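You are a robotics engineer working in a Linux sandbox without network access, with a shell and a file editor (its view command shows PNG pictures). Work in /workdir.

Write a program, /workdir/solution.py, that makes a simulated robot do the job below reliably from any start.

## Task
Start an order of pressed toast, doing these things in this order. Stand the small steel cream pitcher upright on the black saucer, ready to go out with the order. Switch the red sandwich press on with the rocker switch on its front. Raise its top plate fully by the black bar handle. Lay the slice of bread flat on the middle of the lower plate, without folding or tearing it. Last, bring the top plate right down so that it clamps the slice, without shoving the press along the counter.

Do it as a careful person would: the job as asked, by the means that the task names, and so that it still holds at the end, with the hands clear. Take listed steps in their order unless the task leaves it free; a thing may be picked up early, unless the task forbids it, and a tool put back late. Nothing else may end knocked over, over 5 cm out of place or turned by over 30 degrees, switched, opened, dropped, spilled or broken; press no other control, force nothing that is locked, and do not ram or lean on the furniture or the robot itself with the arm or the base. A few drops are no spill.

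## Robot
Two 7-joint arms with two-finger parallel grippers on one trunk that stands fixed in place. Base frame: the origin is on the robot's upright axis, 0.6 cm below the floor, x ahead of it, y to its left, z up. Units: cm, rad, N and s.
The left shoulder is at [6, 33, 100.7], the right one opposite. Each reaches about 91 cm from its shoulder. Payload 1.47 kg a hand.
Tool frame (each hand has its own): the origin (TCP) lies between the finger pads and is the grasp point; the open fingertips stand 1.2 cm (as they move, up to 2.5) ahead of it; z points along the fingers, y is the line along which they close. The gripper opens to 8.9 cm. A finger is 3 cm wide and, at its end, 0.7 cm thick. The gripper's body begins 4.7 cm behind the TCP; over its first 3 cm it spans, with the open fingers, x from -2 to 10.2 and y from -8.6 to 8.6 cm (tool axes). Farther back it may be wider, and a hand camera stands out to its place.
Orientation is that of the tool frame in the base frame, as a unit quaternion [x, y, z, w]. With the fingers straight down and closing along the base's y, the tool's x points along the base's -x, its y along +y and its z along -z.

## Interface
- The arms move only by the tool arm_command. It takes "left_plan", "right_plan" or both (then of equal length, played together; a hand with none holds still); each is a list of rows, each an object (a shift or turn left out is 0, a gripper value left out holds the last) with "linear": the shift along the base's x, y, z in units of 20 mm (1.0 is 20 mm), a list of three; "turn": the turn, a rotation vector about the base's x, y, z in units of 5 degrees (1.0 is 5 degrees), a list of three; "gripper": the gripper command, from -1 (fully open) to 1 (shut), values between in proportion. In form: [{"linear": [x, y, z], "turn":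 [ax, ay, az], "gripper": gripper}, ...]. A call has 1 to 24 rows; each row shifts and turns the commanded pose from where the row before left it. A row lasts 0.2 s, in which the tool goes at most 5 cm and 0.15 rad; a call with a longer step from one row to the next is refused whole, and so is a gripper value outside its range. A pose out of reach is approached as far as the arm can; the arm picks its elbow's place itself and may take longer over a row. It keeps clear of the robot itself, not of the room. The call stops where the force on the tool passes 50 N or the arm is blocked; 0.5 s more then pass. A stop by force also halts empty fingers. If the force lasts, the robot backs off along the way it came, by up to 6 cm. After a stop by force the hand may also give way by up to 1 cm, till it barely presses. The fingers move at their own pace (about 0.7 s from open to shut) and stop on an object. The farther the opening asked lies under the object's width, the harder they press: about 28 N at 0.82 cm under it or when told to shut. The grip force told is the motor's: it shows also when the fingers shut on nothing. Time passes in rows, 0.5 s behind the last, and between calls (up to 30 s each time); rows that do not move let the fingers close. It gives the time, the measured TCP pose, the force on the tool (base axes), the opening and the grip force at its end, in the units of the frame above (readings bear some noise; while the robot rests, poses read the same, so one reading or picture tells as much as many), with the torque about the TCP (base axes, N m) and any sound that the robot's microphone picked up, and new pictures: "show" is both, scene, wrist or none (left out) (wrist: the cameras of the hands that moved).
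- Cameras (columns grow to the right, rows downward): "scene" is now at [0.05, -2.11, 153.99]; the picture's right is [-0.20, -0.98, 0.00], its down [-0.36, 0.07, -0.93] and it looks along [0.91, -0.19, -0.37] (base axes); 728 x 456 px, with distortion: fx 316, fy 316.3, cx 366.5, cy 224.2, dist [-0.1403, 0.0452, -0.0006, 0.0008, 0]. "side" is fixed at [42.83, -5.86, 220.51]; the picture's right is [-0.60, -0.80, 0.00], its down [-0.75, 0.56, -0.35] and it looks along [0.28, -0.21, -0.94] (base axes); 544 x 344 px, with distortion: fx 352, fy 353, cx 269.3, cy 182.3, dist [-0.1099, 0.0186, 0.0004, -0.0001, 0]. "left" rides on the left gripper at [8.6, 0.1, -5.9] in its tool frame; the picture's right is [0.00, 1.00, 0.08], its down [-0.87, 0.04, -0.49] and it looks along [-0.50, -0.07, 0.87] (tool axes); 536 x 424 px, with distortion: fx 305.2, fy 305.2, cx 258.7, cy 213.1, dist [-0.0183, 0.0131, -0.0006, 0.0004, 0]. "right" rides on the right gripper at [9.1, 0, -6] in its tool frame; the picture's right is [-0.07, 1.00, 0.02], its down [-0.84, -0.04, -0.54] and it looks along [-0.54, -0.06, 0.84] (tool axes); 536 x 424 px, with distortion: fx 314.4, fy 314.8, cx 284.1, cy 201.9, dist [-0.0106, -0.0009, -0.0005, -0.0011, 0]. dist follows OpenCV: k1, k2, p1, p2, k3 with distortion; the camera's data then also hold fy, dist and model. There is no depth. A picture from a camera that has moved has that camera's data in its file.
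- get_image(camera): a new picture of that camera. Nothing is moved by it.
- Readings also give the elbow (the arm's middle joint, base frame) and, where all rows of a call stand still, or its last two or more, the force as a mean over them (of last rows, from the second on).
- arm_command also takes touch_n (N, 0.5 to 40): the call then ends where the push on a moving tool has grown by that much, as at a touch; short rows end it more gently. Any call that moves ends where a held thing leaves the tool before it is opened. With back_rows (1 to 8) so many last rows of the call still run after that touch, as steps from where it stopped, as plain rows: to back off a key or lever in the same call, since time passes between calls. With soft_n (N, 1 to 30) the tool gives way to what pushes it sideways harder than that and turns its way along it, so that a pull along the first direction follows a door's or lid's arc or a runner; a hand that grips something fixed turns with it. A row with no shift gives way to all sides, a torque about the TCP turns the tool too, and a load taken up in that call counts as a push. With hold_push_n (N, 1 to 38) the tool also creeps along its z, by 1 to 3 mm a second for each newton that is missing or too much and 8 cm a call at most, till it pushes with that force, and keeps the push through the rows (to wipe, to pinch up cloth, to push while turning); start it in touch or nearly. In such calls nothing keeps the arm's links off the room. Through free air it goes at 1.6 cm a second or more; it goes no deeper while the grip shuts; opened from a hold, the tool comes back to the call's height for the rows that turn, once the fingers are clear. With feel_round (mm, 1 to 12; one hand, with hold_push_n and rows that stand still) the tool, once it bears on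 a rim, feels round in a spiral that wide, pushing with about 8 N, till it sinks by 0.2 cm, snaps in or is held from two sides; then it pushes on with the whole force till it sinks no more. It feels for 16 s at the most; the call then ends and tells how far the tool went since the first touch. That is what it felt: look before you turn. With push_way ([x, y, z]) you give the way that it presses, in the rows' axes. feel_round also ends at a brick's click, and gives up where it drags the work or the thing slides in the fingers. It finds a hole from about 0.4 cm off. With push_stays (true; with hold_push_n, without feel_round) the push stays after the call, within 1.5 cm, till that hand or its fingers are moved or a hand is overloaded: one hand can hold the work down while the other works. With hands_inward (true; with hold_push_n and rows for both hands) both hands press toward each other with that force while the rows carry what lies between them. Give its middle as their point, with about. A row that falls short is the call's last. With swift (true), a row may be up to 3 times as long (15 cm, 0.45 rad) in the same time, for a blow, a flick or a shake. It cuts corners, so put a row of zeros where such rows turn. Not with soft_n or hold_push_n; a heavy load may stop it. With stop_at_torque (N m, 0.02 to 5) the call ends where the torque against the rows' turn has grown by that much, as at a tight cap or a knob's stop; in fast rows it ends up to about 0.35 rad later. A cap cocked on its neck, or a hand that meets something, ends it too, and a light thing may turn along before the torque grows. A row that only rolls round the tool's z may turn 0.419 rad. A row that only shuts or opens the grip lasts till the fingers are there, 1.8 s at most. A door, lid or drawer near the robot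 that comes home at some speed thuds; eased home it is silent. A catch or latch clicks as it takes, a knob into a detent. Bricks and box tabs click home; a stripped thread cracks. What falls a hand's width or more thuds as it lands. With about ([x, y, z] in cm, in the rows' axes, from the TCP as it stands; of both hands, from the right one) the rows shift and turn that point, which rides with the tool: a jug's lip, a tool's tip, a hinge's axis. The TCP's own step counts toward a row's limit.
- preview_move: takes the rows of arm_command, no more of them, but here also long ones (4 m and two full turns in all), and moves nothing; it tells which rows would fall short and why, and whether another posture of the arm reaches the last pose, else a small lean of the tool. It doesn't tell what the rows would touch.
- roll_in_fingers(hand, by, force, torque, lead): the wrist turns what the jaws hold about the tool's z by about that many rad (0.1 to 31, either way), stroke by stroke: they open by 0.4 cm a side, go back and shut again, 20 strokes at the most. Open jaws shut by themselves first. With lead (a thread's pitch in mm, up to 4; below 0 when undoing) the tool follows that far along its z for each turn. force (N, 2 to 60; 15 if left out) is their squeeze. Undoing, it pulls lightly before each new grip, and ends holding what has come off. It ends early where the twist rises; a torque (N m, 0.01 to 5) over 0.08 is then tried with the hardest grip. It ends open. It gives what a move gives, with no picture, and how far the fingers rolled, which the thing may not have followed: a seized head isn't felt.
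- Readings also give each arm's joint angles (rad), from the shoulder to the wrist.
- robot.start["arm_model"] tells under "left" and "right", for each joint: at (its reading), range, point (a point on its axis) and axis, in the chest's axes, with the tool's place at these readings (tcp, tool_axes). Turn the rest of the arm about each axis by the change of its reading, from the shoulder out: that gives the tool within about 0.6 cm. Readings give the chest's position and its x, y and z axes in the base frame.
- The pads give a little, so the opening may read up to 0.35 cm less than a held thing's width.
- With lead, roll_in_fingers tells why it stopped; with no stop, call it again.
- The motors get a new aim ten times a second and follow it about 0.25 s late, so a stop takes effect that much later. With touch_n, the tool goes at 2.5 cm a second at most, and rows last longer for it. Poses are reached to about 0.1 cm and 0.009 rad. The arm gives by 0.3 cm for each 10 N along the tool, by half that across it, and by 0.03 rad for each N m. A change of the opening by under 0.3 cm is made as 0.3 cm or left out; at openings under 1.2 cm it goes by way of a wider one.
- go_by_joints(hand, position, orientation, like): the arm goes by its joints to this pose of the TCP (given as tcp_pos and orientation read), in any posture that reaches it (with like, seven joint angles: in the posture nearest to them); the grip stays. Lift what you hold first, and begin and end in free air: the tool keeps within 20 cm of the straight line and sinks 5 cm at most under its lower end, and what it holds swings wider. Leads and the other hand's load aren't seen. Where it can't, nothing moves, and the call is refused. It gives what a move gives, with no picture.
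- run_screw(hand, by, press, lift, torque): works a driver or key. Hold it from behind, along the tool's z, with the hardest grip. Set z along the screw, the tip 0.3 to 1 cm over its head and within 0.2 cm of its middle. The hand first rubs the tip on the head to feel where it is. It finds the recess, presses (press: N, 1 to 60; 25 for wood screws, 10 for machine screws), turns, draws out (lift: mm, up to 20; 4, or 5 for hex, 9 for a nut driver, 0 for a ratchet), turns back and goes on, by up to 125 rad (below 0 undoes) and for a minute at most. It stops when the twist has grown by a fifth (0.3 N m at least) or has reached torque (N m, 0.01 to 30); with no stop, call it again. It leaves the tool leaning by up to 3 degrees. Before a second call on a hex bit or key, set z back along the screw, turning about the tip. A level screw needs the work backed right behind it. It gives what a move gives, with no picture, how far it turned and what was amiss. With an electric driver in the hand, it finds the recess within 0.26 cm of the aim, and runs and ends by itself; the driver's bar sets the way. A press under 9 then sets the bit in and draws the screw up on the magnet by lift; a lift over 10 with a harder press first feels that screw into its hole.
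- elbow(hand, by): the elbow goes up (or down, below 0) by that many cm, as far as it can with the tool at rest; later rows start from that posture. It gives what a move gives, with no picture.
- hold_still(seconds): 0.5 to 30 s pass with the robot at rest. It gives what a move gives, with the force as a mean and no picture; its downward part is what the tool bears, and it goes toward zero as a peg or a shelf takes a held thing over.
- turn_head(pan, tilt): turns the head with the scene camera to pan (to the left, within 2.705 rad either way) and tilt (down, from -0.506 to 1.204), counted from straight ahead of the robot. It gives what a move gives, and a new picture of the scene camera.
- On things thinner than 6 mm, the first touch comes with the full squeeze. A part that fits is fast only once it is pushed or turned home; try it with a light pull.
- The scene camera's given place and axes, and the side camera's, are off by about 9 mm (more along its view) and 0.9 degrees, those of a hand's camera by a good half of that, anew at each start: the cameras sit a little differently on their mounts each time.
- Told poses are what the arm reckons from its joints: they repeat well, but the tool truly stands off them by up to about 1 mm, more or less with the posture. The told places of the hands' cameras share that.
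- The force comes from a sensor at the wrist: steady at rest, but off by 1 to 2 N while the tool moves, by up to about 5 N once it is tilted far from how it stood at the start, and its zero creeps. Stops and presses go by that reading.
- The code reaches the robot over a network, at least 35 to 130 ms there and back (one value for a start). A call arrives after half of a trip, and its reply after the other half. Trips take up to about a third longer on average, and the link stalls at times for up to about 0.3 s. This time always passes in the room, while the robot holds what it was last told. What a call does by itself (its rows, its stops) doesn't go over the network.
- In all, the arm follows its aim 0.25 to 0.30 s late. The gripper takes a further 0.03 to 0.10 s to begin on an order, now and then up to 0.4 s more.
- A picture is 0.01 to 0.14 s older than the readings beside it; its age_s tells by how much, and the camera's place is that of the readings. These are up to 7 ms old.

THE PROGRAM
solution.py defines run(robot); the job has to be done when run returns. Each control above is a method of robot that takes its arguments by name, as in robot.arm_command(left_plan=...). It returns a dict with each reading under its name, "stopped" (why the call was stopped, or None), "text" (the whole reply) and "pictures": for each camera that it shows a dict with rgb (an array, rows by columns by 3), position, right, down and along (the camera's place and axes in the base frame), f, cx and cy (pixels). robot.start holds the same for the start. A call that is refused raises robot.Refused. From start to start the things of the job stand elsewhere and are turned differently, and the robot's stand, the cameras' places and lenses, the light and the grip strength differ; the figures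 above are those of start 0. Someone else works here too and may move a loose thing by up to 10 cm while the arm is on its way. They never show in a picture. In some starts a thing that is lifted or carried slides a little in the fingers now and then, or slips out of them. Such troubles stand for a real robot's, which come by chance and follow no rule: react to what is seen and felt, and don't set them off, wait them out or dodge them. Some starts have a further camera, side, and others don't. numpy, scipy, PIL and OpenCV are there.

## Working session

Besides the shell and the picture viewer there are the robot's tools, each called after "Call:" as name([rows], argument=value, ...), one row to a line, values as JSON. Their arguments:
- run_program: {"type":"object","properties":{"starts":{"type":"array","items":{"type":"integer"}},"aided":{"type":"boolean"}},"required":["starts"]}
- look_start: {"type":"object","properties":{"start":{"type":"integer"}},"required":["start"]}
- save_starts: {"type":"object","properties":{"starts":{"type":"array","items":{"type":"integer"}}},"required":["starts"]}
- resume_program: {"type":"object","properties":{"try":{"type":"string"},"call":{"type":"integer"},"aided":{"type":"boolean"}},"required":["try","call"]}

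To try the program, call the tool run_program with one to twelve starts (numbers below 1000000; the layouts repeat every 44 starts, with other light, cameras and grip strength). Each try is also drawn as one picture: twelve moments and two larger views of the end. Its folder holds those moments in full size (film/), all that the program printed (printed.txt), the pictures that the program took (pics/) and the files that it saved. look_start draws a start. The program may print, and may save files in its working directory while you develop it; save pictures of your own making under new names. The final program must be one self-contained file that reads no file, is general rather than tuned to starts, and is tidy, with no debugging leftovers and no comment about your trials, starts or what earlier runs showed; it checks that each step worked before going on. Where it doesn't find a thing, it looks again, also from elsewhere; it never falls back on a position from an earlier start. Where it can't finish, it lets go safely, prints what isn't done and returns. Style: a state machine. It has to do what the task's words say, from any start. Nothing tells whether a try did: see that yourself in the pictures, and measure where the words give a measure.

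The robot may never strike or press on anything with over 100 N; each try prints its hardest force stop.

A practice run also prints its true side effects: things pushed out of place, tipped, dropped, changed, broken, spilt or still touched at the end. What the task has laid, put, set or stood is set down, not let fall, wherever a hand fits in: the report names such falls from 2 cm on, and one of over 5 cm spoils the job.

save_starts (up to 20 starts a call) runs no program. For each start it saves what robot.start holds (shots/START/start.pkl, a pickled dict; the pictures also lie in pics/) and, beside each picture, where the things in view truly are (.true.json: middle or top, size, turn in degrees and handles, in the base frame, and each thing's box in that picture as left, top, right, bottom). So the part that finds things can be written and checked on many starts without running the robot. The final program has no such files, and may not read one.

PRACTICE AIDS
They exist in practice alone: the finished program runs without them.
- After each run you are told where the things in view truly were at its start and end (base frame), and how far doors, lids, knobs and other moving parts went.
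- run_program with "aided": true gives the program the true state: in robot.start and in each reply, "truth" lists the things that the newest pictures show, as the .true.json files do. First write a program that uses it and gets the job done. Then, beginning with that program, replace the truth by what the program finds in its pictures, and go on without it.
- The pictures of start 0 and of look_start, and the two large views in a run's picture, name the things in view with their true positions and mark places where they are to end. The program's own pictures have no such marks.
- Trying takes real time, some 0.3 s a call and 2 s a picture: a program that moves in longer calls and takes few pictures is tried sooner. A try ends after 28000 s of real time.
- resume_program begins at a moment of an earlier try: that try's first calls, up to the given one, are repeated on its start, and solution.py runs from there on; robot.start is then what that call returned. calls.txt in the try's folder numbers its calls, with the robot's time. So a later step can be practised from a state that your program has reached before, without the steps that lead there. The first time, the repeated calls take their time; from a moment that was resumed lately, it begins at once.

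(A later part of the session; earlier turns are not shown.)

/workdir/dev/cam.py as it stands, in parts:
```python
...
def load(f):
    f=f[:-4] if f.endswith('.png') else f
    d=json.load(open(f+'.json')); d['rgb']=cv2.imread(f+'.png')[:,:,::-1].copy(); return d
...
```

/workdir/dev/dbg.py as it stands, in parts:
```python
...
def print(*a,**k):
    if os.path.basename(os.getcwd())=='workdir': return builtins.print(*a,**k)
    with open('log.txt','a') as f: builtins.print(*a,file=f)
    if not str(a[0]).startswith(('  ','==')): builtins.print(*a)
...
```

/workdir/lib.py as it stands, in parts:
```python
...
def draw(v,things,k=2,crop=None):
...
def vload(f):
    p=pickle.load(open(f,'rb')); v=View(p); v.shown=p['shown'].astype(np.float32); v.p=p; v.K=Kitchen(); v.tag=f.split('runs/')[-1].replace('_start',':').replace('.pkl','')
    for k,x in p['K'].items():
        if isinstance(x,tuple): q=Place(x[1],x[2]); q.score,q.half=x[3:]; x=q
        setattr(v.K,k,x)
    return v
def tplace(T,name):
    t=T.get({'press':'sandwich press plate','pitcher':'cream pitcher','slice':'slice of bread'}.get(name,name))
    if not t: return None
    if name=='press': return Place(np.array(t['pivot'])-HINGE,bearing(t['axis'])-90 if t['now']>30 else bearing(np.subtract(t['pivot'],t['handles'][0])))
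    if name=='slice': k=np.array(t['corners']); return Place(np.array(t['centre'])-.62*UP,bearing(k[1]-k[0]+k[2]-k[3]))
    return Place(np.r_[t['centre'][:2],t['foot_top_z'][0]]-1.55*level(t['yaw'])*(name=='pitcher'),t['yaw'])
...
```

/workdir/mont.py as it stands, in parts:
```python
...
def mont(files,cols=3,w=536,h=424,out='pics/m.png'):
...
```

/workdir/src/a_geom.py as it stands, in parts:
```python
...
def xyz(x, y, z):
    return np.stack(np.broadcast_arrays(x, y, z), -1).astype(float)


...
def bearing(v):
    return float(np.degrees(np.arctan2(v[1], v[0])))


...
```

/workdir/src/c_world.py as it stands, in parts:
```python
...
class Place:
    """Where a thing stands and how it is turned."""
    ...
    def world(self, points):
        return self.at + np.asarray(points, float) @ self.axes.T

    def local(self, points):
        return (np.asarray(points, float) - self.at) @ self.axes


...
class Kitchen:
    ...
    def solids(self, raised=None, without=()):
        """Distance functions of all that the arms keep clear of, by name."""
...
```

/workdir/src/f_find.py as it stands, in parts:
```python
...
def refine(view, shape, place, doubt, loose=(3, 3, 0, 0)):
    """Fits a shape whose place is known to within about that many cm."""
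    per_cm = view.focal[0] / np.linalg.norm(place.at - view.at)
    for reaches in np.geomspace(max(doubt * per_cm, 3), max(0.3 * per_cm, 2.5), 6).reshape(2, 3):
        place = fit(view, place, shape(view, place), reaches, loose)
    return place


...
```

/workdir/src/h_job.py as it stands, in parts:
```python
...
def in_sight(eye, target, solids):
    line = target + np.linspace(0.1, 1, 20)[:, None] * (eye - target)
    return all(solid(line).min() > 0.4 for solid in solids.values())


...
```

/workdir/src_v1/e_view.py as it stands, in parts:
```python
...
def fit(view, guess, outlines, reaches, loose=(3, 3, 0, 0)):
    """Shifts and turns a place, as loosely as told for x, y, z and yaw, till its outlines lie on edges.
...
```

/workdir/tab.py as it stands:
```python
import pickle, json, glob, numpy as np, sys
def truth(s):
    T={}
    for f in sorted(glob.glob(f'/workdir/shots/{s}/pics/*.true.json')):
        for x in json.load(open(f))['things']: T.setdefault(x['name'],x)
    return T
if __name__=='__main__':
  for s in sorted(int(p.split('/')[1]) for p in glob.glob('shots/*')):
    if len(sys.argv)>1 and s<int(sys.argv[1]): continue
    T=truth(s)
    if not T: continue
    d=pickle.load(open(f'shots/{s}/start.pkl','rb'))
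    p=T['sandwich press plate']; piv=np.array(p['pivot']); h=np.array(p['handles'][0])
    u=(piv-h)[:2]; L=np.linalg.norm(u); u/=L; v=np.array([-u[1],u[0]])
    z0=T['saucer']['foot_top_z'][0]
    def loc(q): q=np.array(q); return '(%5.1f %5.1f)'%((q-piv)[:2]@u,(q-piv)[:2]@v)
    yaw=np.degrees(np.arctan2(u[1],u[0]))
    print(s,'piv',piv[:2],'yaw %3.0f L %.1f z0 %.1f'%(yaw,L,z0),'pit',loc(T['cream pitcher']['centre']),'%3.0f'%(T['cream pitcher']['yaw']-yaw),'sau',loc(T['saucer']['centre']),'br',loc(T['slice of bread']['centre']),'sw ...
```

```bash
cd /workdir && cat dev/dbg.py lib.py t7.py; cat lg.sh; cat ed.py; ls runs | tail -30
```

```text
import time, pickle, os
np.set_printoptions(precision=2,suppress=True,linewidth=170)
D=dict(T={},n=0,state='',t0=time.time(),calls=0)
Place.__repr__=lambda p:'<%s %.1f>'%(p.at.round(2),p.yaw)
_call=Body.call
import builtins
def print(*a,**k):
    if os.path.basename(os.getcwd())=='workdir': return builtins.print(*a,**k)
    with open('log.txt','a') as f: builtins.print(*a,file=f)
    if not str(a[0]).startswith(('  ','==')): builtins.print(*a)
def _c(s,control,**k):
    r=_call(s,control,**k); D['calls']+=1
    for x in r.get('truth') or []: D['T'][x['name']]=x
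    if r.get('stopped'): print('   stopped:',r['stopped'].replace('the force on the tool changed by as much as was asked; the commanded pose now lies on','TOUCH#').split('#')[0][:160],[s.force(h) for h in HANDS if h+'_plan' in k])
    for l in r['text'].split('\n'):
        if 'sound' in l.lower() or 'hear' in l.lower(): print('   ',l[:100],D['calls'])
    return r
Body.call=_c
def keep(view,cam,body):
    D['n']+=1
    pickle.dump(dict(position=view.at,right=view.axes[0],down=view.axes[1],along=view.axes[2],f=view.focal[0],fy=view.focal[1],cx=view.centre[0],cy=view.centre[1],dist=view.distortion,rgb=view.rgb.astype(np.uint8),shown=view.shown>0,truth=dict(D['T']),
        pose=body.pose(cam) if cam in HANDS else None,opening=body.opening(cam) if cam in HANDS else None,K=plain(D['job'].kitchen)),open('v%02d_%s_%s.pkl'%(D['n'],D['state'],cam),'wb'))
def plain(o): return {k:(('P',v.at,v.yaw,v.score,v.half) if isinstance(v,Place) else v) for k,v in vars(o).items() if k not in('body','robot','arms','now','eyes','kitchen','visits','aim')}
def unplain(o,d):
    for k,v in d.items():
        if isinstance(v,tuple) and isinstance(v[0],str) and v[0]=='P': p=Place(v[1],v[2]); p.score,p.half=v[3:]; v=p
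        setattr(o,k,v)
def true_place(name):
    T=D['T']; t=T.get({'press':'sandwich press plate','pitcher':'cream pitcher','slice':'slice of bread'}.get(name,name))
    if not t: return None
    if name=='press': return Place(np.array(t['pivot'])-HINGE,bearing(t['axis'])-90 if t['now']>30 else bearing(np.subtract(t['pivot'],t['handles'][0])))
    if name=='slice': k=np.array(t['corners']); return Place(np.array(t['centre'])-.62*UP,bearing(k[1]-k[0]+k[2]-k[3]))
    return Place(np.r_[t['centre'][:2],t['foot_top_z'][0]]-1.55*level(t['yaw'])*(name=='pitcher'),t['yaw'])
def found(name,p):
    t=true_place(name); print('   found',name,p,'%.2f'%p.score,p.half if p.half is not None else '','err %s %.1f'%(p.at-t.at,wrap(p.yaw-t.yaw,90 if name=='slice' else 360)*(name in('slice','press','pitcher'))) if t else '')
_found=found
def found(name,p):
    _found(name,p); t=true_place(name)
    if FIX and t and name in('pitcher','saucer') and D['state'] in('check_pitcher','move_pitcher') and (apart(t,p)>.9 or p.score<.36 or name=='pitcher' and abs(wrap(p.yaw-t.yaw))>15): p.__init__(t.at,t.yaw); p.score=.9; print('   FIXED')
FIX=os.path.exists('/workdir/FIX')
def troubled(): D['tr']=D.get('tr',0)+1; return D['tr']>=4
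def entered(job,state):
    D['state']=state.__name__; D['job']=job
    print('==',state.__name__,'call',D['calls'],'t',job.body.now['t'],'real',round(time.time()-D['t0']),flush=True)
    pickle.dump(dict(state=state.__name__,calls=D['calls'],T=D['T'],parts=[plain(o) for o in(job,job.body,job.eyes,job.kitchen)],start={k:job.body.now[k] for k in job.body.now if k not in('pictures','truth')}),open('s%03d.pkl'%D['calls'],'wb'))
def peek(job,hand,tag):
    if tag in('under','over','arc'): return
    s=D['state']; D['state']=tag; job.eyes.hand(hand,False); D['state']=s; b=job.body; t=D['T'].get('slice of bread'); p,R=b.pose(hand)
    if tag!='arc': print('   ',tag,'w',b.opening(hand),'g',b.now[hand+'_grip_force'],'F',b.force(hand),((np.array(t['centre'])-p)@R,job.kitchen.counter.local(t['centre'])) if t else '')
def resumed(job):
    if 'R' not in D: return None
    R=D['R']; D['calls']=R['calls']; D['T']=R['T']
    for o,d in zip((job,job.body,job.eyes,job.kitchen),R['parts']): unplain(o,d)
    return getattr(job,R['state'])
_run=run
def run(robot):
    for x in robot.start.get('truth') or []: D['T'][x['name']]=x
    if robot.start['t']>1:
        D['R']=pickle.load(open('/workdir/resume.pkl','rb')); robot.start={**D['R']['start'],**robot.start}
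    _run(robot)
import glob
for _f in sorted(glob.glob('/workdir/src/*.py')): exec(compile(open(_f).read(),_f,'exec'))
import pickle, json, sys, time
from mont import mont
from tab import truth
from dev.cam import load
def start(s): return pickle.load(open(f'/workdir/shots/{s}/start.pkl','rb'))
np.set_printoptions(precision=2,suppress=True,linewidth=170)
CAL11={'left':np.array([.38,-.36,-.1]),'right':np.array([-.4,.37,-.42])}
def v11(f):
    f=glob.glob('/workdir/runs/'+f[:3]+'_start11/v'+f[3:]+'*')[0]; p=pickle.load(open(f,'rb')); v=View(p); v.p=p
    if 'pose' in p:
        v.at=v.at-p['pose'][1]@CAL11['left' if 'left' in f else 'right']; b=hand_balls(p['opening']); v.hide(p['pose'][0]+b[:,:3]@p['pose'][1].T,b[:,3]+.5)
    return v
def draw(v,things,k=2,crop=None):
    im=cv2.resize((255*(v.rgb[:,:,::-1]/255.)**.8*(.6+.4*v.shown[...,None])).astype(np.uint8),None,fx=k,fy=k,interpolation=cv2.INTER_CUBIC)
    allp=[]
    for P in things:
        for p in (v.pixels(P)+.5)*k:
            if np.abs(p).max()<1e4: cv2.circle(im,tuple(p.astype(int)),1 if k>1.5 else 0,(0,255,0),-1); allp.append(p)
    if crop and allp:
        a=np.clip(np.min(allp,0)-crop,0,np.array(im.shape[1::-1])-10).astype(int); b=np.maximum(np.max(allp,0)+crop,10).astype(int); im=im[a[1]:b[1],a[0]:b[0]]
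    return im
def head(s):
    d=start(s); v=View(d['pictures']['scene'])
    for h in HANDS:
        c,r=Arm(d['arm_model'][h],np.array(d['chest position'])).balls(np.array([d[h+'_joint angles']]),OPEN); v.hide(c[0],r+1.2)
    return v
def tplaces(T):
    z0=T['saucer']['foot_top_z'][0]; p=T['sandwich press plate']; o={}
    o['press']=Place(p['pivot'][:2]+[z0],bearing(np.subtract(p['pivot'],p['handles'][0])))
    c=T['cream pitcher']; o['pitcher']=Place(np.r_[c['centre'][:2],z0]-1.55*level(c['yaw']),c['yaw'])
    for n,m in(('saucer','saucer'),('bowl','bowl'),('bread','slice of bread')):
        if m in T: o[n]=Place(T[m]['centre'][:2]+[z0])
    k=np.array(T['slice of bread']['corners']); o['bread'].yaw=bearing(k[1]-k[0]+k[2]-k[3])
    return o
def vload(f):
    p=pickle.load(open(f,'rb')); v=View(p); v.shown=p['shown'].astype(np.float32); v.p=p; v.K=Kitchen(); v.tag=f.split('runs/')[-1].replace('_start',':').replace('.pkl','')
    for k,x in p['K'].items():
        if isinstance(x,tuple): q=Place(x[1],x[2]); q.score,q.half=x[3:]; x=q
        setattr(v.K,k,x)
    return v
def tplace(T,name):
    t=T.get({'press':'sandwich press plate','pitcher':'cream pitcher','slice':'slice of bread'}.get(name,name))
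    if not t: return None
    if name=='press': return Place(np.array(t['pivot'])-HINGE,bearing(t['axis'])-90 if t['now']>30 else bearing(np.subtract(t['pivot'],t['handles'][0])))
    if name=='slice': k=np.array(t['corners']); return Place(np.array(t['centre'])-.62*UP,bearing(k[1]-k[0]+k[2]-k[3]))
    return Place(np.r_[t['centre'][:2],t['foot_top_z'][0]]-1.55*level(t['yaw'])*(name=='pitcher'),t['yaw'])
def label(im,t,w=400):
    im=cv2.resize(im,None,fx=w/im.shape[1],fy=w/im.shape[1],interpolation=cv2.INTER_AREA); cv2.putText(im,t,(3,14),0,.45,(0,255,255),1); return im
from lib import *
from fake import Fake
exec(open('/workdir/dev/dbg.py').read())
def job(run,n):
    R=pickle.load(open(f'runs/{run}/s{n:03d}.pkl','rb'))
    f=Fake(int(run.split('start')[1])%44); f.start={**f.start,**R['start']}
    j=Job(f)
    for o,d in zip((j,j.body,j.eyes,j.kitchen),R['parts']): unplain(o,d)
    return j,f
if __name__=='__main__':
    j,f=job('019_start7',46); b=j.body; K=j.kitchen
    q=b.joints('right'); print(q,b.pose('right')[0],b.now['right_elbow'],b.force('right'),'rest',b.rest)
    arm=b.arms['right']
    goal=q+np.array([0.09,0.03,-0.16,0.11,-0.34,-0.2,0.06])
    for qq in (q,goal):
        c,r=arm.balls(qq[None],0)
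        print(qq,{n:(round(float((s(c)-r).min()),1),int((s(c)-r).argmin())) for n,s in {**K.solids(),**b.own_parts('right')}.items() if (s(c)-r).min()<9}, b.strain('right',qq[None],0,K.solids()))
        d=np.linalg.norm(c[0][:,None]-c[0][None],axis=-1)-r[:,None]-r[None]
        print(d[HAND_BALLS:HAND_BALLS+5,HAND_BALLS+7:].round(1), d[HAND_BALLS+7:HAND_BALLS+12,:HAND_BALLS].min(1),d[HAND_BALLS+7:HAND_BALLS+12,:HAND_BALLS].argmin(1))
    print(arm.limits)
#!/bin/bash
# lg.sh run from-pattern nlines
grep -v "fingers right\|fingers left\|posture off" runs/$1/log.txt | sed -n "/$2/,\$p" | head -$3 | tr -s ' ' | sed 's/; the commanded.*one//; s/stopped: stopped/stop/; s/ real .*//; s/np.float64//g' | cut -c1-130
def rep(f,a,b,n=1):
    f='/workdir/'+(f if '.' in f else __import__('glob').glob('/workdir/src/'+f+'_*')[0][9:]); s=open(f).read()
    assert s.count(a)>=1 and (n==0 or s.count(a)==n),(f,s.count(a),a[:60]); open(f,'w').write(s.replace(a,b))
def cut(f,a,z,b):
    """replace from a up to (not including) z"""
    f='/workdir/'+(f if '.' in f else __import__('glob').glob('/workdir/src/'+f+'_*')[0][9:]); s=open(f).read()
    assert s.count(a)==1,(f,s.count(a),a); i=s.index(a); j=s.index(z,i+len(a)) if z else len(s); open(f,'w').write(s[:i]+b+s[j:])
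012_start19
012_start6
012_start9
013_start0
014_start0
015_start0
016_start0
017_start0
018_start0
019_start0
019_start15
019_start17
019_start5
019_start57
019_start6
019_start60
019_start7
020_start5
021_start5
022_start0
022_start15
022_start16
022_start19
022_start5
022_start57
022_start6
022_start7
023_start0
024_start0
025_start0
```

```bash
cd /workdir && ls runs/022_start6 runs/022_start6/film; cat mont.py; cat dry.py; cat fake.py | head -60; python3 -c "
import pickle
K=pickle.load(open('kitchens.pkl','rb')); print(type(K), list(K)[:30] if isinstance(K,dict) else len(K))"
```

```text
runs/022_start6:
calls.txt
film
film.png
log.txt
pics
printed.txt
s000.pkl
s005.pkl
s008.pkl
s016.pkl
s020.pkl
s031.pkl
s034.pkl
s054.pkl
s062.pkl
s068.pkl
s074.pkl
s080.pkl
s086.pkl
s100.pkl
s106.pkl
s118.pkl
s119.pkl
solution.py
v01_survey_scene.pkl
v02_align_scene.pkl
v03_align_right.pkl
v04_check_pitcher_right.pkl
v05_move_pitcher_right.pkl
v06_move_pitcher_right.pkl
v07_check_pitcher_right.pkl
v08_switch_on_right.pkl
v09_switch_on_right.pkl
v10_switch_on_right.pkl
v11_switch_on_right.pkl
v12_check_raised_scene.pkl
v13_check_raised_right.pkl
v14_check_raised_scene.pkl
v15_check_raised_right.pkl
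v16_check_raised_scene.pkl
v17_check_raised_right.pkl
v18_check_raised_scene.pkl
v19_check_raised_right.pkl
v20_check_raised_scene.pkl
v21_check_raised_scene.pkl
v22_check_raised_scene.pkl
v23_check_raised_scene.pkl

runs/022_start6/film:
00_0s.png
01_12s.png
02_31s.png
03_54s.png
04_77s.png
05_96s.png
06_118s.png
07_135s.png
08_167s.png
09_203s.png
10_226s.png
11_232s.png
import sys,cv2,numpy as np
def mont(files,cols=3,w=536,h=424,out='pics/m.png'):
    ims=[]
    for f in files:
        im=cv2.imread(f) if isinstance(f,str) else f
        s=min(w/im.shape[1],h/im.shape[0]); im=cv2.resize(im,None,fx=s,fy=s,interpolation=cv2.INTER_AREA if s<1 else cv2.INTER_CUBIC)[:h,:w]
        c=np.zeros((h,w,3),np.uint8); c[:im.shape[0],:im.shape[1]]=im
        if isinstance(f,str): cv2.putText(c,f.split('/')[-1][:-4],(3,14),0,.5,(0,255,255),1)
        ims.append(c)
    while len(ims)%cols: ims.append(np.zeros((h,w,3),np.uint8))
    cv2.imwrite(out,np.vstack([np.hstack(ims[i:i+cols]) for i in range(0,len(ims),cols)]))
if __name__=='__main__':
    mont(sys.argv[4:],*map(int,sys.argv[1:4]))
"""Dry run of the planning of all states on the known layouts."""
from lib import *
from fake import Fake
import os, multiprocessing, io, contextlib
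exec(open('/workdir/dev/dbg.py').read())
KK=pickle.load(open('/workdir/kitchens.pkl','rb'))
def one(s):
  out=io.StringIO()
  with contextlib.redirect_stdout(out):
    f=Fake(s); j=Job(f); K=j.kitchen; b=j.body
    for n,(at,yaw) in KK[s].items(): p=Place(at,yaw); p.score=1; setattr(K,n,p)
    K.bread.half=np.array([5.7,5.2]); eye=np.array(f.start['pictures']['scene']['position'])
    class Stop(Exception): pass
    ch=b.choose
    def choose(ways,stages,hands=HANDS):
        h,po,n=ch(ways,stages,hands); b.glide(h,po[1:] or po); j.note=n; raise Stop
    b.choose=choose
    def go(name,fn):
        t=time.process_time(); print(name,end='')
        try: fn()
        except Stop: pass
        except Trouble as e: print(' TROUBLE',e)
        if time.process_time()-t>8: print('   slow',round(time.process_time()-t))
    print('START',s,'counter yaw',round(K.counter.yaw),'robot',K.counter.local((0,0,0))[:2].round())
    for h in HANDS: go('settle',lambda:b.settle(h,K.solids(),eye,j.beside_press((0,61),(-35,56),30)))
    only=os.environ.get('ONLY','')
    def go2(n,fn):
        if not only or n in only: go(n,fn)
    go2('look',j.measure_press); go2('feel',j.feel_counter); go2('pitch',j.check_pitcher); go2('pitch',j.move_pitcher)
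    K.pitcher=Place(K.saucer.at+.9*UP,K.pitcher.yaw); j.measure_press=lambda:K.press
    go2('switch',j.switch_on); K.headroom(K.press)<1 and go2('turn',j.turn_press); j.overreach(0)>0 and go2('draw',j.draw_press); K.press=Place(K.press.world((-max(0,j.overreach(0)-.15)*1.06,0,0)),K.press.yaw); go2('raise',j.raise_plate); K.raised=100; go2('slide',j.slide_to_edge)
    if not callable(getattr(j,'note',len)) and isinstance(j.note[0],Place): K.bread=j.note[0]; go2('lay',j.lay_slice)
    K.bread=Place(K.press.world(PLATE)); K.bread.score=1; go2('check',j.check_slice); go2('lower',j.lower_plate); go('park\n',lambda:b.park(K.solids()))
if __name__=='__main__':
    with multiprocessing.Pool(os.cpu_count()) as p:
        for o in p.imap(one,[int(a) for a in sys.argv[1:]] or sorted(KK)): print(o.replace('np.float64','').replace('   chose',''),end='')
"""A kinematic stand-in for the robot, to dry-run programs."""
from lib import *
class Fake:
    class Refused(Exception): pass
    def __init__(s,n):
        s.start=start(n); s.start['truth']=list(truth(n).values()); s.now=dict(s.start); s.calls=0
        s.A={h:Arm(s.start['arm_model'][h],np.array(s.start['chest position'])) for h in HANDS}
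    def set(s,h,q):
        p,R=s.A[h].pose(q); s.now.update({h+'_joint angles':q[0].tolist(),h+'_tcp_pos':p[0].tolist(),h+'_orientation':Rotation.from_matrix(R[0]).as_quat().tolist()})
    def go_by_joints(s,hand,position,orientation,like): s.calls+=1; s.set(hand,np.array([like])); return dict(s.now)
    def arm_command(s,**k):
        if "touch_n" in k and k["touch_n"]<5: k={n:v[:len(v)//2] for n,v in k.items() if "plan" in n}
        s.calls+=1
        for h in HANDS:
            if h+'_plan' not in k: continue
            q=np.array([s.now[h+'_joint angles']]); p,R=s.A[h].pose(q)
            for r in k[h+'_plan']:
                p=p+2*np.array(r['linear']); R=Rotation.from_rotvec(np.radians(r['turn'])*5).as_matrix()@R; q,e=s.A[h].follow(q,p,R)
                if 'gripper' in r: s.now[h+'_opening']=(1-r['gripper'])/2*OPEN
            s.set(h,q)
        return dict(s.now)
    def get_image(s,camera): return dict(s.now)
    def hold_still(s,seconds): return dict(s.now)
    def turn_head(s,pan,tilt): return dict(s.now)
if __name__=='__main__':
    import os; os.makedirs('/tmp/f',exist_ok=True); os.chdir('/tmp/f')
    exec(compile(open('/workdir/solution.py').read(),'/workdir/solution.py','exec')); f=Fake(int(sys.argv[1])); run(f); print(f.calls,'calls')
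<class 'dict'> [0, 2, 3, 4, 5, 6, 7, 8, 9, 10, 11, 12, 13, 14, 15, 16, 17, 18, 19]
```

View /workdir/start0/pics/000_scene.png

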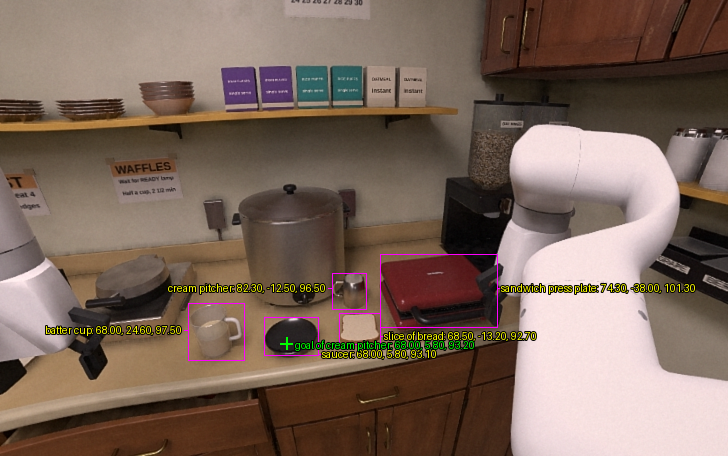

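```bash
cd /workdir && cat > t11.py <<'E'
from lib import *
fs=['runs/022_start6/v12_check_raised_scene.pkl','runs/022_start6/v13_check_raised_right.pkl']+sorted(glob.glob('runs/022_start57/v*check_raised*'))[:2]
ims=[]
for f in fs:
    v=vload(f); im=draw(v,[],2)
    if 'scene' in f: im=im[100:750,600:1400]
    ims.append(im)
mont(ims,2,700,560)
E
python3 t11.py; ./lg.sh 022_start6 check_raised 40
```

```text
== check_raised call 54 t 97.6
 plate 0.56 0.42 [0.56]
 chose right 0.14 [(0, 70)] [ 0.11 -0.85 0.49 2.25 0.05 1.01 0.48]
 found press <[66.58 -6.57 90.71] 6.2> 0.71 err [ 0.08 0.43 -0.04] 0.5
 headroom -1.6 overreach -16.3
== turn_press call 62 t 107.8
 chose right 1.67 [(-20, 60, 75)] [-0.17 -1. 0.47 2.56 0.2 1.04 1.69]
 stop in row 5 (right hand): TOUCH [array([-0.5, -0.7, 0.4])]
 turned 7.75 [-5.27 -3.15 1.4 ]
== check_raised call 68 t 123.5
 plate 0.60 0.39 [0.6]
 chose right 0.14 [(0, 70)] [ 0.1 -0.85 0.49 2.25 0.05 1.01 0.48]
 found press <[68.25 -4.53 90.71] 13.8> 0.68 err [ 0.05 0.47 -0.04] 0.4
 headroom -0.5 overreach -14.0
== turn_press call 74 t 131.6
 chose right 1.64 [(-20, 60, 75)] [-0.16 -0.85 0.38 2.53 0.18 0.91 1.52]
 stop in row 5 (right hand): TOUCH [array([-0.5, -0.3, 0.1])]
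 turned 4.75 [-5.03 -2.88 0.8 ]
== check_raised call 80 t 146.1
 plate 0.63 0.40 [0.63]
 chose right 0.13 [(0, 70)] [ 0.04 -0.82 0.51 2.23 0.08 0.97 0.43]
 found press <[69.23 -3.58 90.71] 18.7> 0.64 err [ 0.03 0.42 -0.04] 0.5
 headroom -0.4 overreach -14.2
== raise_plate call 86 t 153.7
 chose right 3.72 (0, 20, 25, -90, -15, 0.5) [ 0.48 -1.06 0.44 3.04 -1.26 0.45 0.19]
 arc 0.0 60.0 61.1 [-2.61 2.26 -3.7 ] [0. 0. 0.]
 arc 60.0 0.0 0.7 [-4.87 0.59 -3.9 ] [0. 0. 0.]
raise_plate: the fingers do not hold what they should
== check_raised call 100 t 188.0
 plate 0.55 0.41 [0.55]
 chose right 0.13 [(0, 70)] [-0.01 -0.8 0.52 2.22 0.1 0.95 0.39]
 found press <[67.34 -6.64 90.71] 7.8> 0.69 err [ 0.14 0.36 -0.04] 0.3
 headroom -1.8 overreach -15.4
== raise_plate call 106 t 195.7
 chose right 3.49 (0, 20, 25, -90, -15, 0.5) [ 0.23 -1.22 1.08 2.91 -0.29 0.57 -0.18]
 arc 0.0 60.0 59.1 [-1.75 -0.27 -0.7 ] [0. 0. 0.]
 stop in row 9 (right hand): the held thing left the tool [array([-0.1, -0.4, -1.1])]
raise_plate: the fingers do not hold what they should
== check_raised call 118 t 222.6
 stop (right hand): the arm was blocked (hand on something outside) []
```

View /workdir/pics/m.png

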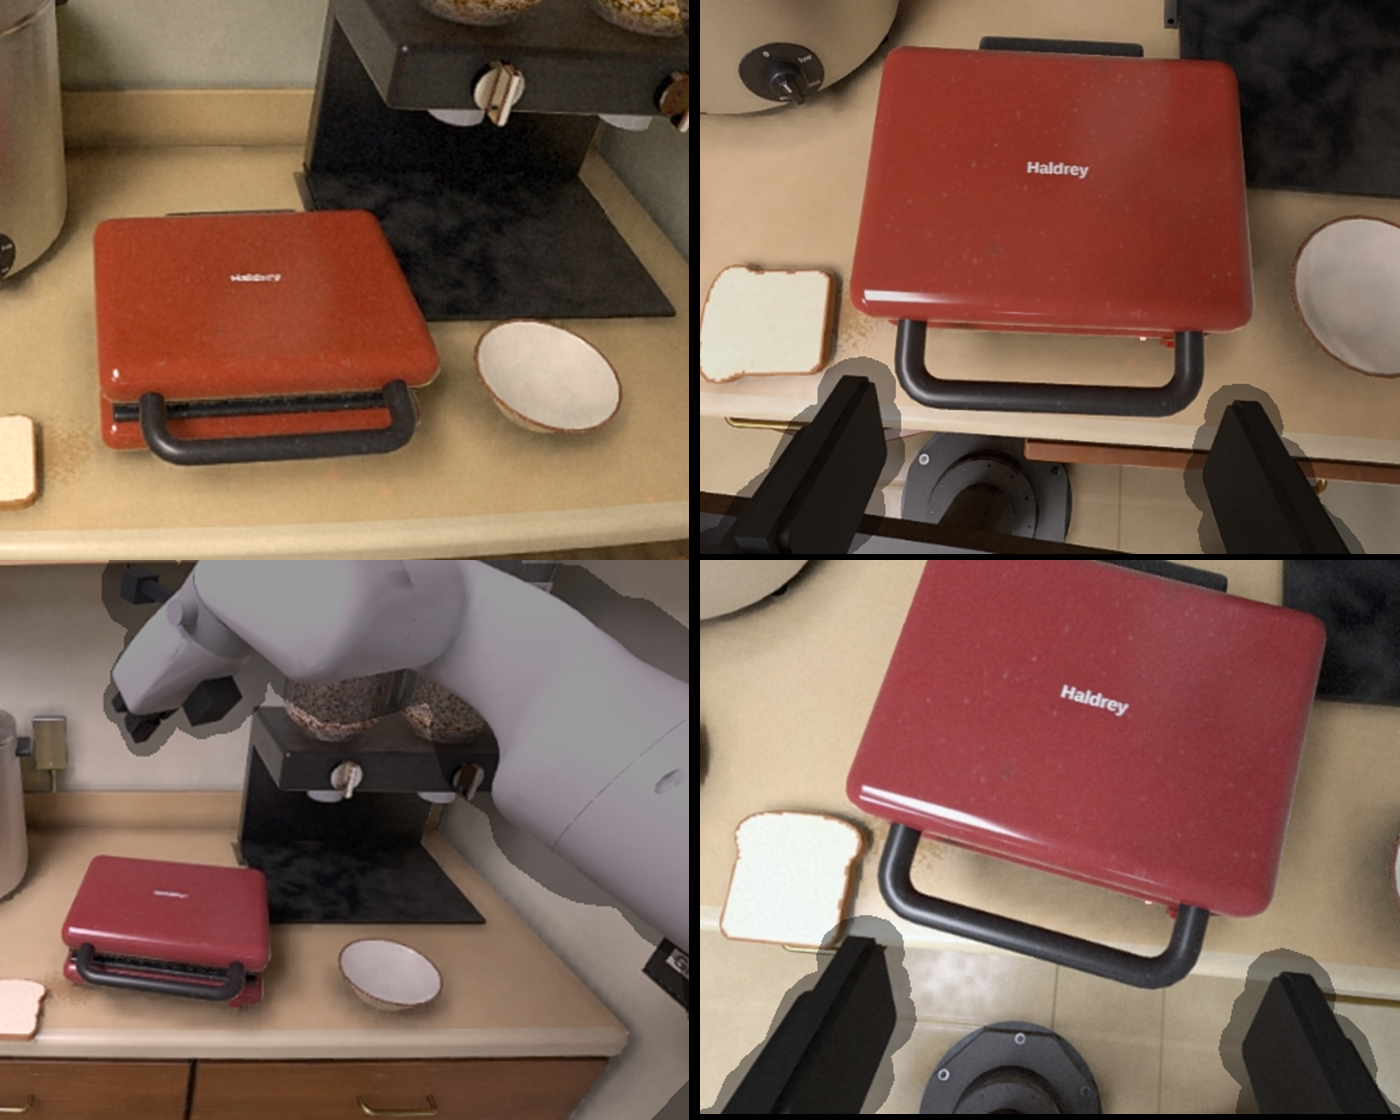

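```bash
cd /workdir && export OMP_NUM_THREADS=1 OPENBLAS_NUM_THREADS=1 && cat > t11.py <<'E'
from lib import *
v=vload('runs/022_start6/v13_check_raised_right.pkl')
for n,t in v.p['truth'].items():
    if 'knob' in n or 'disp' in n or 'oat' in n: print(n,t)
print(list(v.p['truth']))
E
python3 t11.py
```

```text
oat ring knob {'name': 'oat ring knob', 'centre': [64.8, -30.7, 117.2], 'handles': [[63.6, -30.8, 117.2]], 'moves': 'turns', 'axis': [1.0, 0.07, 0.0], 'pivot': [66.3, -30.6, 117.2], 'now': 0.0, 'shut_open': [0.0, 300.0]}
corn flake knob {'name': 'corn flake knob', 'centre': [66.2, -50.7, 117.2], 'handles': [[65.0, -50.8, 117.2]], 'moves': 'turns', 'axis': [1.0, 0.07, 0.0], 'pivot': [67.8, -50.6, 117.2], 'now': 0.0, 'shut_open': [0.0, 300.0]}
oatmeal box {'name': 'oatmeal box', 'centre': [75.7, 13.2, 156.0], 'size': [9.5, 5.4, 13.3], 'yaw': -86.0, 'tilt': 0, 'foot_top_z': [149.3, 162.6]}
oat ring hopper lid {'name': 'oat ring hopper lid', 'centre': [76.3, -29.9, 152.5], 'size': [17.6, 16.7, 3.6], 'yaw': 94.0, 'tilt': 0, 'foot_top_z': [150.7, 154.3]}
['cream pitcher', 'saucer', 'sandwich press switch', 'sandwich press plate', 'slice of bread', 'sugar pourer', 'grape bin lid', 'oat ring knob', 'soup kettle lid', 'sugar pourer lid', 'bowl', 'soup kettle heat dial', 'berry bin lid', 'corn flake knob', 'rice puffs box', 'oatmeal box', 'berry jam portion', 'sandwich press', 'oat ring hopper lid', 'soup drawer', 'soup kettle', 'batter cup', 'cereal drawer']
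```

```bash
cd /workdir && export OMP_NUM_THREADS=1 OPENBLAS_NUM_THREADS=1 && cat > t11.py <<'E'
from lib import *
def disp(T,z):
    a=np.array(T['oat ring knob']['pivot']); b=np.array(T['corn flake knob']['pivot']) if 'corn flake knob' in T else None
    yaw=bearing(a-b)-90 if b is not None else bearing(T['oat ring knob']['axis'])
    return Place(np.r_[a[:2],z],yaw)
if __name__=='__main__':
  ims=[]
  for f in sorted(glob.glob('runs/022*/v*switch_on_[lr]*')+glob.glob('runs/022*/v*check_raised_[lr]*')+glob.glob('runs/019*/v*check_raised_[lr]*')):
    v=vload(f); T=v.p['truth']
    if 'oat ring knob' not in T or v.p['opening']<5 or T['sandwich press plate']['now']>5: continue
    tp=tplace(T,'press'); Dd=disp(T,tp.at[2]); p=refine(v,press_shape,tp,1,(3,3,0,10))
    v.at=tp.world(p.local(v.at)); v.axes=v.axes@p.axes@tp.axes.T
    v.K.press=tp; S=v.K.solids(); S={n:S[n] for n in('press','top plate','bowl') if n in S}
    res=[]
    for pts,out in((xyz(np.arange(-2,22,.5),10,.4),(0,1,0)),(xyz(-8,np.arange(-25,9,.5),0),(-1,0,0))):
        pts=np.array([q for q in pts if in_sight(v.at,Dd.world(q),S)])
        if len(pts)<4: res+=[np.nan,0]; continue
        q=fit(v,Dd,[(v.dark,.4,pts,np.tile(out,(len(pts),1)))],(25,12,5,3),(3,3,0,0)); res+=[(Dd.local(q.at)+pts[0])@np.abs(out),q.score]
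    print(v.tag,np.array(res),'counter in D',Dd.local(v.K.counter.at),round(v.K.counter.yaw-Dd.yaw,1),'press',Dd.local(tp.at)[:2],round(tp.yaw-Dd.yaw,1))
E
python3 t11.py
```

```text
019:0/v13_check_raised_right [ 9.61  0.45 -5.38  0.39] counter in D [-30.94   9.29   0.03] 1.6 press [-2.09 31.89] -2.4
019:0/v15_check_raised_right [ 9.65  0.45 -5.38  0.39] counter in D [-30.94   9.29   0.03] 1.6 press [-2.99 31.92] -2.4
019:0/v17_check_raised_right [ 9.68  0.42 -5.39  0.41] counter in D [-30.94   9.29   0.03] 1.6 press [-2.99 31.92] -2.4
019:0/v19_check_raised_right [ 9.65  0.42 -5.41  0.41] counter in D [-30.94   9.29   0.03] 1.6 press [-2.99 31.92] -2.4
019:0/v21_check_raised_right [ 9.66  0.43 -5.32  0.4 ] counter in D [-30.94   9.29   0.03] 1.6 press [-2.99 31.92] -2.4
019:0/v23_check_raised_right [ 9.66  0.43 -5.34  0.41] counter in D [-30.94   9.29   0.03] 1.6 press [-2.99 31.92] -2.4
019:0/v25_check_raised_right [ 9.65  0.42 -5.28  0.39] counter in D [-30.94   9.29   0.03] 1.6 press [-2.99 31.92] -2.4
019:0/v27_check_raised_right [ 9.66  0.4  -5.31  0.39] counter in D [-30.94   9.29   0.03] 1.6 press [-2.99 31.92] -2.4
019:15/v12_check_raised_right [ 9.84  0.2  -5.6   0.58] counter in D [-33.15  10.61   0.11] -0.5 press [ 2.03 31.97] 8.1
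019:17/v13_check_raised_left [ 9.99  0.5  -5.69  0.38] counter in D [-32.77  11.1    0.04] -0.4 press [-4.39 34.72] 9.9
019:5/v20_check_raised_right [ 9.76  0.61 -5.5   0.45] counter in D [-32.33  10.36   0.09] 0.2 press [ 1.23 37.15] 3.5
019:57/v13_check_raised_right [10.    0.   -5.71  0.38] counter in D [-31.63   9.72   0.  ] 0.5 press [-0.48 25.71] -10.6
019:57/v15_check_raised_right [10.    0.   -5.59  0.39] counter in D [-31.63   9.72   0.  ] 0.5 press [-0.09 25.93] -9.0
019:57/v17_check_raised_right [10.    0.   -5.71  0.4 ] counter in D [-31.63   9.72   0.  ] 0.5 press [ 0.   25.93] -8.6
019:57/v19_check_raised_right [10.    0.   -5.68  0.41] counter in D [-31.63   9.72   0.  ] 0.5 press [ 0.   25.93] -8.6
019:57/v21_check_raised_right [10.    0.   -5.68  0.4 ] counter in D [-31.63   9.72   0.  ] 0.5 press [ 0.   25.93] -8.6
019:57/v23_check_raised_right [10.    0.   -5.71  0.39] counter in D [-31.63   9.72   0.  ] 0.5 press [ 0.   25.93] -8.6
019:57/v25_check_raised_right [10.    0.   -5.65  0.38] counter in D [-31.63   9.72   0.  ] 0.5 press [ 0.1  25.94] -8.4
019:57/v27_check_raised_right [10.    0.   -5.63  0.4 ] counter in D [-31.63   9.72   0.  ] 0.5 press [ 0.1  25.94] -8.4
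019:6/v12_check_raised_right [11.51  0.42 -5.76  0.59] counter in D [-32.07  10.43  -0.05] 0.2 press [ 1.96 23.52] 1.4
019:6/v14_check_raised_right [10.    0.   -5.84  0.52] counter in D [-32.07  10.43  -0.05] 0.2 press [ 4.02 25.57] 9.7
019:6/v16_check_raised_right [10.    0.   -5.89  0.56] counter in D [-32.07  10.43  -0.05] 0.2 press [ 4.02 25.57] 9.7
019:6/v18_check_raised_right [10.    0.   -5.86  0.57] counter in D [-32.07  10.43  -0.05] 0.2 press [ 4.02 25.57] 9.7
019:6/v20_check_raised_right [10.    0.   -5.84  0.56] counter in D [-32.07  10.43  -0.05] 0.2 press [ 4.02 25.57] 9.7
019:6/v22_check_raised_right [nan  0. -8.  0.] counter in D [-32.07  10.43  -0.05] 0.2 press [ 4.57 26.13] 12.7
019:60/v13_check_raised_right [ 9.61  0.49 -5.7   0.65] counter in D [-31.85  10.49   0.01] 0.6 press [-0.62 30.37] 11.6
019:7/v13_check_raised_right [10.    0.   -5.71  0.73] counter in D [-32.12  10.43   0.  ] 0.2 press [-0.81 28.94] 15.9
022:0/v08_switch_on_right [ 9.66  0.45 -5.54  0.39] counter in D [-31.09   9.17   0.03] 1.8 press [-2.34 31.88] -2.1
022:0/v13_check_raised_right [ 9.64  0.45 -5.38  0.41] counter in D [-31.04   9.33   0.03] 1.5 press [-2.09 31.89] -2.4
022:0/v15_check_raised_right [ 9.64  0.45 -5.33  0.41] counter in D [-31.04   9.33   0.03] 1.5 press [-3.38 31.94] -2.4
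022:15/v08_switch_on_right [ 9.81  0.22 -5.56  0.6 ] counter in D [-33.26  10.63   0.13] -0.6 press [ 2.01 31.97] 8.1
022:15/v12_check_raised_right [ 9.77  0.17 -5.57  0.59] counter in D [-33.25  10.65   0.13] -0.7 press [ 2.03 31.97] 8.1
022:16/v10_switch_on_left [10.    0.   -5.54  0.62] counter in D [-32.55  11.11  -0.02] -0.2 press [-0.75 30.37] 11.9
022:16/v15_check_raised_right [10.    0.   -5.71  0.21] counter in D [-32.5   11.25  -0.02] -0.5 press [-0.62 30.37] 11.6
022:16/v17_check_raised_right [10.    0.   -5.75  0.21] counter in D [-32.5   11.25  -0.02] -0.5 press [-0.93 30.31] 11.6
022:19/v12_check_raised_left [ 9.95  0.22 -5.51  0.3 ] counter in D [-32.09  10.48   0.07] -0.1 press [ 1.71 39.79] 4.7
022:5/v08_switch_on_right [ 9.66  0.6  -5.45  0.46] counter in D [-32.31  10.31   0.09] 0.2 press [ 1.26 37.15] 3.5
022:5/v13_check_raised_right [ 9.76  0.6  -5.47  0.46] counter in D [-32.32  10.28   0.09] 0.2 press [ 1.23 37.15] 3.5
022:57/v08_switch_on_right [10.    0.   -5.71  0.38] counter in D [-31.79   9.78  -0.01] 0.3 press [-0.48 25.71] -10.6
022:57/v13_check_raised_right [10.    0.   -5.69  0.38] counter in D [-31.79   9.78  -0.01] 0.3 press [-0.48 25.71] -10.6
022:57/v15_check_raised_right [10.    0.   -5.59  0.38] counter in D [-31.79   9.78  -0.01] 0.3 press [-0.29 25.82] -9.8
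022:57/v17_check_raised_right [10.    0.   -5.67  0.41] counter in D [-31.79   9.78  -0.01] 0.3 press [-0.19 25.82] -9.4
022:6/v08_switch_on_right [11.61  0.52 -5.71  0.59] counter in D [-32.01  10.87  -0.04] 0.3 press [ 1.96 23.52] 1.4
022:6/v13_check_raised_right [10.05  0.53 -5.8   0.58] counter in D [-32.01  10.87  -0.04] 0.3 press [ 1.96 23.52] 1.4
022:6/v15_check_raised_right [10.    0.   -5.76  0.6 ] counter in D [-32.01  10.87  -0.04] 0.3 press [ 3.81 25.39] 9.1
022:6/v17_check_raised_right [  nan  0.   -5.72  0.58] counter in D [-32.01  10.87  -0.04] 0.3 press [ 4.88 26.31] 13.9
022:6/v19_check_raised_right [10.19  0.88 -8.    0.  ] counter in D [-32.01  10.87  -0.04] 0.3 press [ 2.66 23.47] 3.2
022:7/v08_switch_on_left [10.    0.   -5.48  0.85] counter in D [-32.18  10.33  -0.  ] 0.3 press [-0.81 28.94] 15.9
022:7/v13_check_raised_right [10.    0.   -5.76  0.72] counter in D [-32.18  10.33  -0.  ] 0.3 press [-0.81 28.94] 15.9
```

```bash
cd /workdir && grep -A3 "== lay_slice" runs/0{19,20,21,22}_start*/log.txt | grep chose | tr -s ' ' | cut -c1-140; ./lg.sh 022_start0 lay_slice 70
```

```text
runs/019_start15/log.txt- chose right 1.44 [(0, 20, 90, 0)] [ 1.43 -0.2 -0.33 2.57 2.14 -1.35 0.84]
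runs/019_start17/log.txt- chose left 1.94 [(0, 30, 90, -15)] [ 1.19 -1.17 -0.81 2.82 -1.65 0.88 -0.33]
runs/019_start5/log.txt- chose right 1.45 [(0, 20, -90, 0)] [ 0.93 -0.35 -0.06 2.46 -1.06 1.26 0.46]
runs/019_start5/log.txt- chose right 5.22 [(-45, 30, -90, -45)] [ 1.29 -0.98 -0.4 2.74 -0.88 2.16 0.9 ]
runs/019_start60/log.txt- chose right 1.58 [(0, 25, -90, 0)] [ 0.82 0.07 0.23 2.04 -1.24 0.78 0.19]
runs/019_start7/log.txt- chose left 1.57 [(15, 30, 90, 0)] [ 1.11 -0.72 -0.26 2.72 -1.29 1.01 0.17]
runs/022_start0/log.txt- chose right 1.47 [(0, 30, -90, 15)] [-0.49 -0.52 0.95 2.64 0.12 -0.07 -1.17]
runs/022_start0/log.txt- chose right 1.42 [(0, 30, -90, 15)] [-0.49 -0.52 0.95 2.64 0.12 -0.07 -1.17]
runs/022_start15/log.txt- chose right 1.45 [(0, 20, 90, 0)] [ 1.43 -0.2 -0.33 2.57 2.14 -1.35 0.84]
runs/022_start16/log.txt- chose right 1.55 [(0, 25, -90, 0)] [ 0.85 0.09 0.22 2.02 -1.23 0.81 0.2 ]
runs/022_start19/log.txt- chose left 1.26 [(0, 20, 90, -15)] [ 0.62 -0.44 0.24 2.5 -0.92 1.25 0.39]
runs/022_start5/log.txt- chose right 1.42 [(0, 20, -90, 0)] [ 0.93 -0.35 -0.06 2.46 -1.06 1.26 0.46]
runs/022_start57/log.txt- chose right 1.61 [(0, 20, -90, 0)] [ 0.27 0.39 0.95 1.83 -1.41 1.17 0.31]
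runs/022_start7/log.txt- chose left 1.58 [(15, 30, 90, 0)] [ 1.11 -0.73 -0.26 2.72 -1.29 1.01 0.17]
== lay_slice call 111 t 211.2
 chose right 1.47 [(0, 30, -90, 15)] [-0.49 -0.52 0.95 2.64 0.12 -0.07 -1.17]
 found slice <[ 59.74 -13.46 92.08] 4.0> 0.97 [5.82 5.35] err [-0.16 0.14 -0. ] 1.9
 stop in row 1 (right hand): the held thing left the tool [array([-0.6, 0.1, 0. ])]
 shut w 1.08 g 0.1 F [-0.6 0.1 0. ] (array([0.09, 1.39, 4.76]), array([ 2.58, 47.89, 0.82]))
lay_slice: the fingers missed the slice
== check_slice call 123 t 228.9
 chose right 0.18 [(0, 70)] [-0.24 -0.61 0.68 2.52 0.23 0.43 0.25]
 found slice <[ 60.06 -13.79 92.08] 3.0> 1.00 [5.6 5.47] err [ 0.16 -0.19 -0. ] 0.0
== lay_slice call 126 t 232.6
 chose right 1.42 [(0, 30, -90, 15)] [-0.49 -0.52 0.95 2.64 0.12 -0.07 -1.17]
 found slice <[ 60.04 -13.57 92.08] 3.0> 0.96 [5.62 5.3 ] err [ 0.14 0.03 -0. ] 0.0
 shut w 0.76 g 1.8 F [-0.2 0.1 -0.1] (array([0.18, 1.18, 4.2 ]), array([ 1.99, 47.93, 0.92]))
 up w 0.76 g 1.4 F [-0.5 0. -0.3] (array([ 0.18, -0.48, 4.69]), array([ 4.29, 47.89, 8.52]))
 heard: rip
== check_slice call 141 t 263.0
 chose right 0.2 [(0, 70)] [-0.82 -0.25 0.64 2.11 0.56 0.57 -0.58]
 found press <[ 87.21 -38.25 92.08] -0.0> 0.83 err [ 0.11 -0.15 0.03] 0.5
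 found slice <[ 72.08 -38.57 97.98] 15.0> 1.00 [5.63 5.53] err [ 0.18 -0.17 0.1 ] 0.4
== lower_plate call 145 t 267.9
 refused it found no way there; nothing moved
 refused it found no way there; nothing moved
 refused it found no way there; nothing moved
 refused it found no way there; nothing moved
 chose right 7.55 (0, 20, -2, 90, 12, 2.3) [ 0.47 0.69 -0.81 1.3 0.05 -0.28 2.01]
lower_plate: the hand fell short
== check_lowered call 151 t 283.7
 plate 0.29 0.90 [0.09 0.73]
 chose right 0.14 [(0, 70)] [-0.01 -0.37 -0.13 2.01 0.13 0.78 -0.27]
 found press <[ 87.13 -38.36 92.08] -0.1> 0.92 err [ 0.03 -0.26 0.03] 0.5
== lower_plate call 159 t 293.9
 chose right 7.39 (0, 20, -2, -90, 6, 2.3) [-0.61 0.7 0.84 1.3 -0.11 -0.27 -1.96]
lower_plate: the hand fell short
== check_lowered call 165 t 310.8
 plate 0.32 0.90 [0.09 0.72]
 chose right 0.14 [(0, 70)] [-0.02 -0.37 -0.13 2.01 0.14 0.79 -0.27]
 found press <[ 87.17 -38.34 92.08] -0.0> 0.93 err [ 0.07 -0.24 0.03] 0.5
== lower_plate call 173 t 322.9
 chose right 7.42 (0, 20, -2, -90, 6, 2.3) [-0.61 0.71 0.84 1.3 -0.12 -0.27 -1.96]
lower_plate: the hand fell shortgrep: runs/020_start*/log.txt: No such file or directory
grep: runs/021_start*/log.txt: No such file or directory
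```

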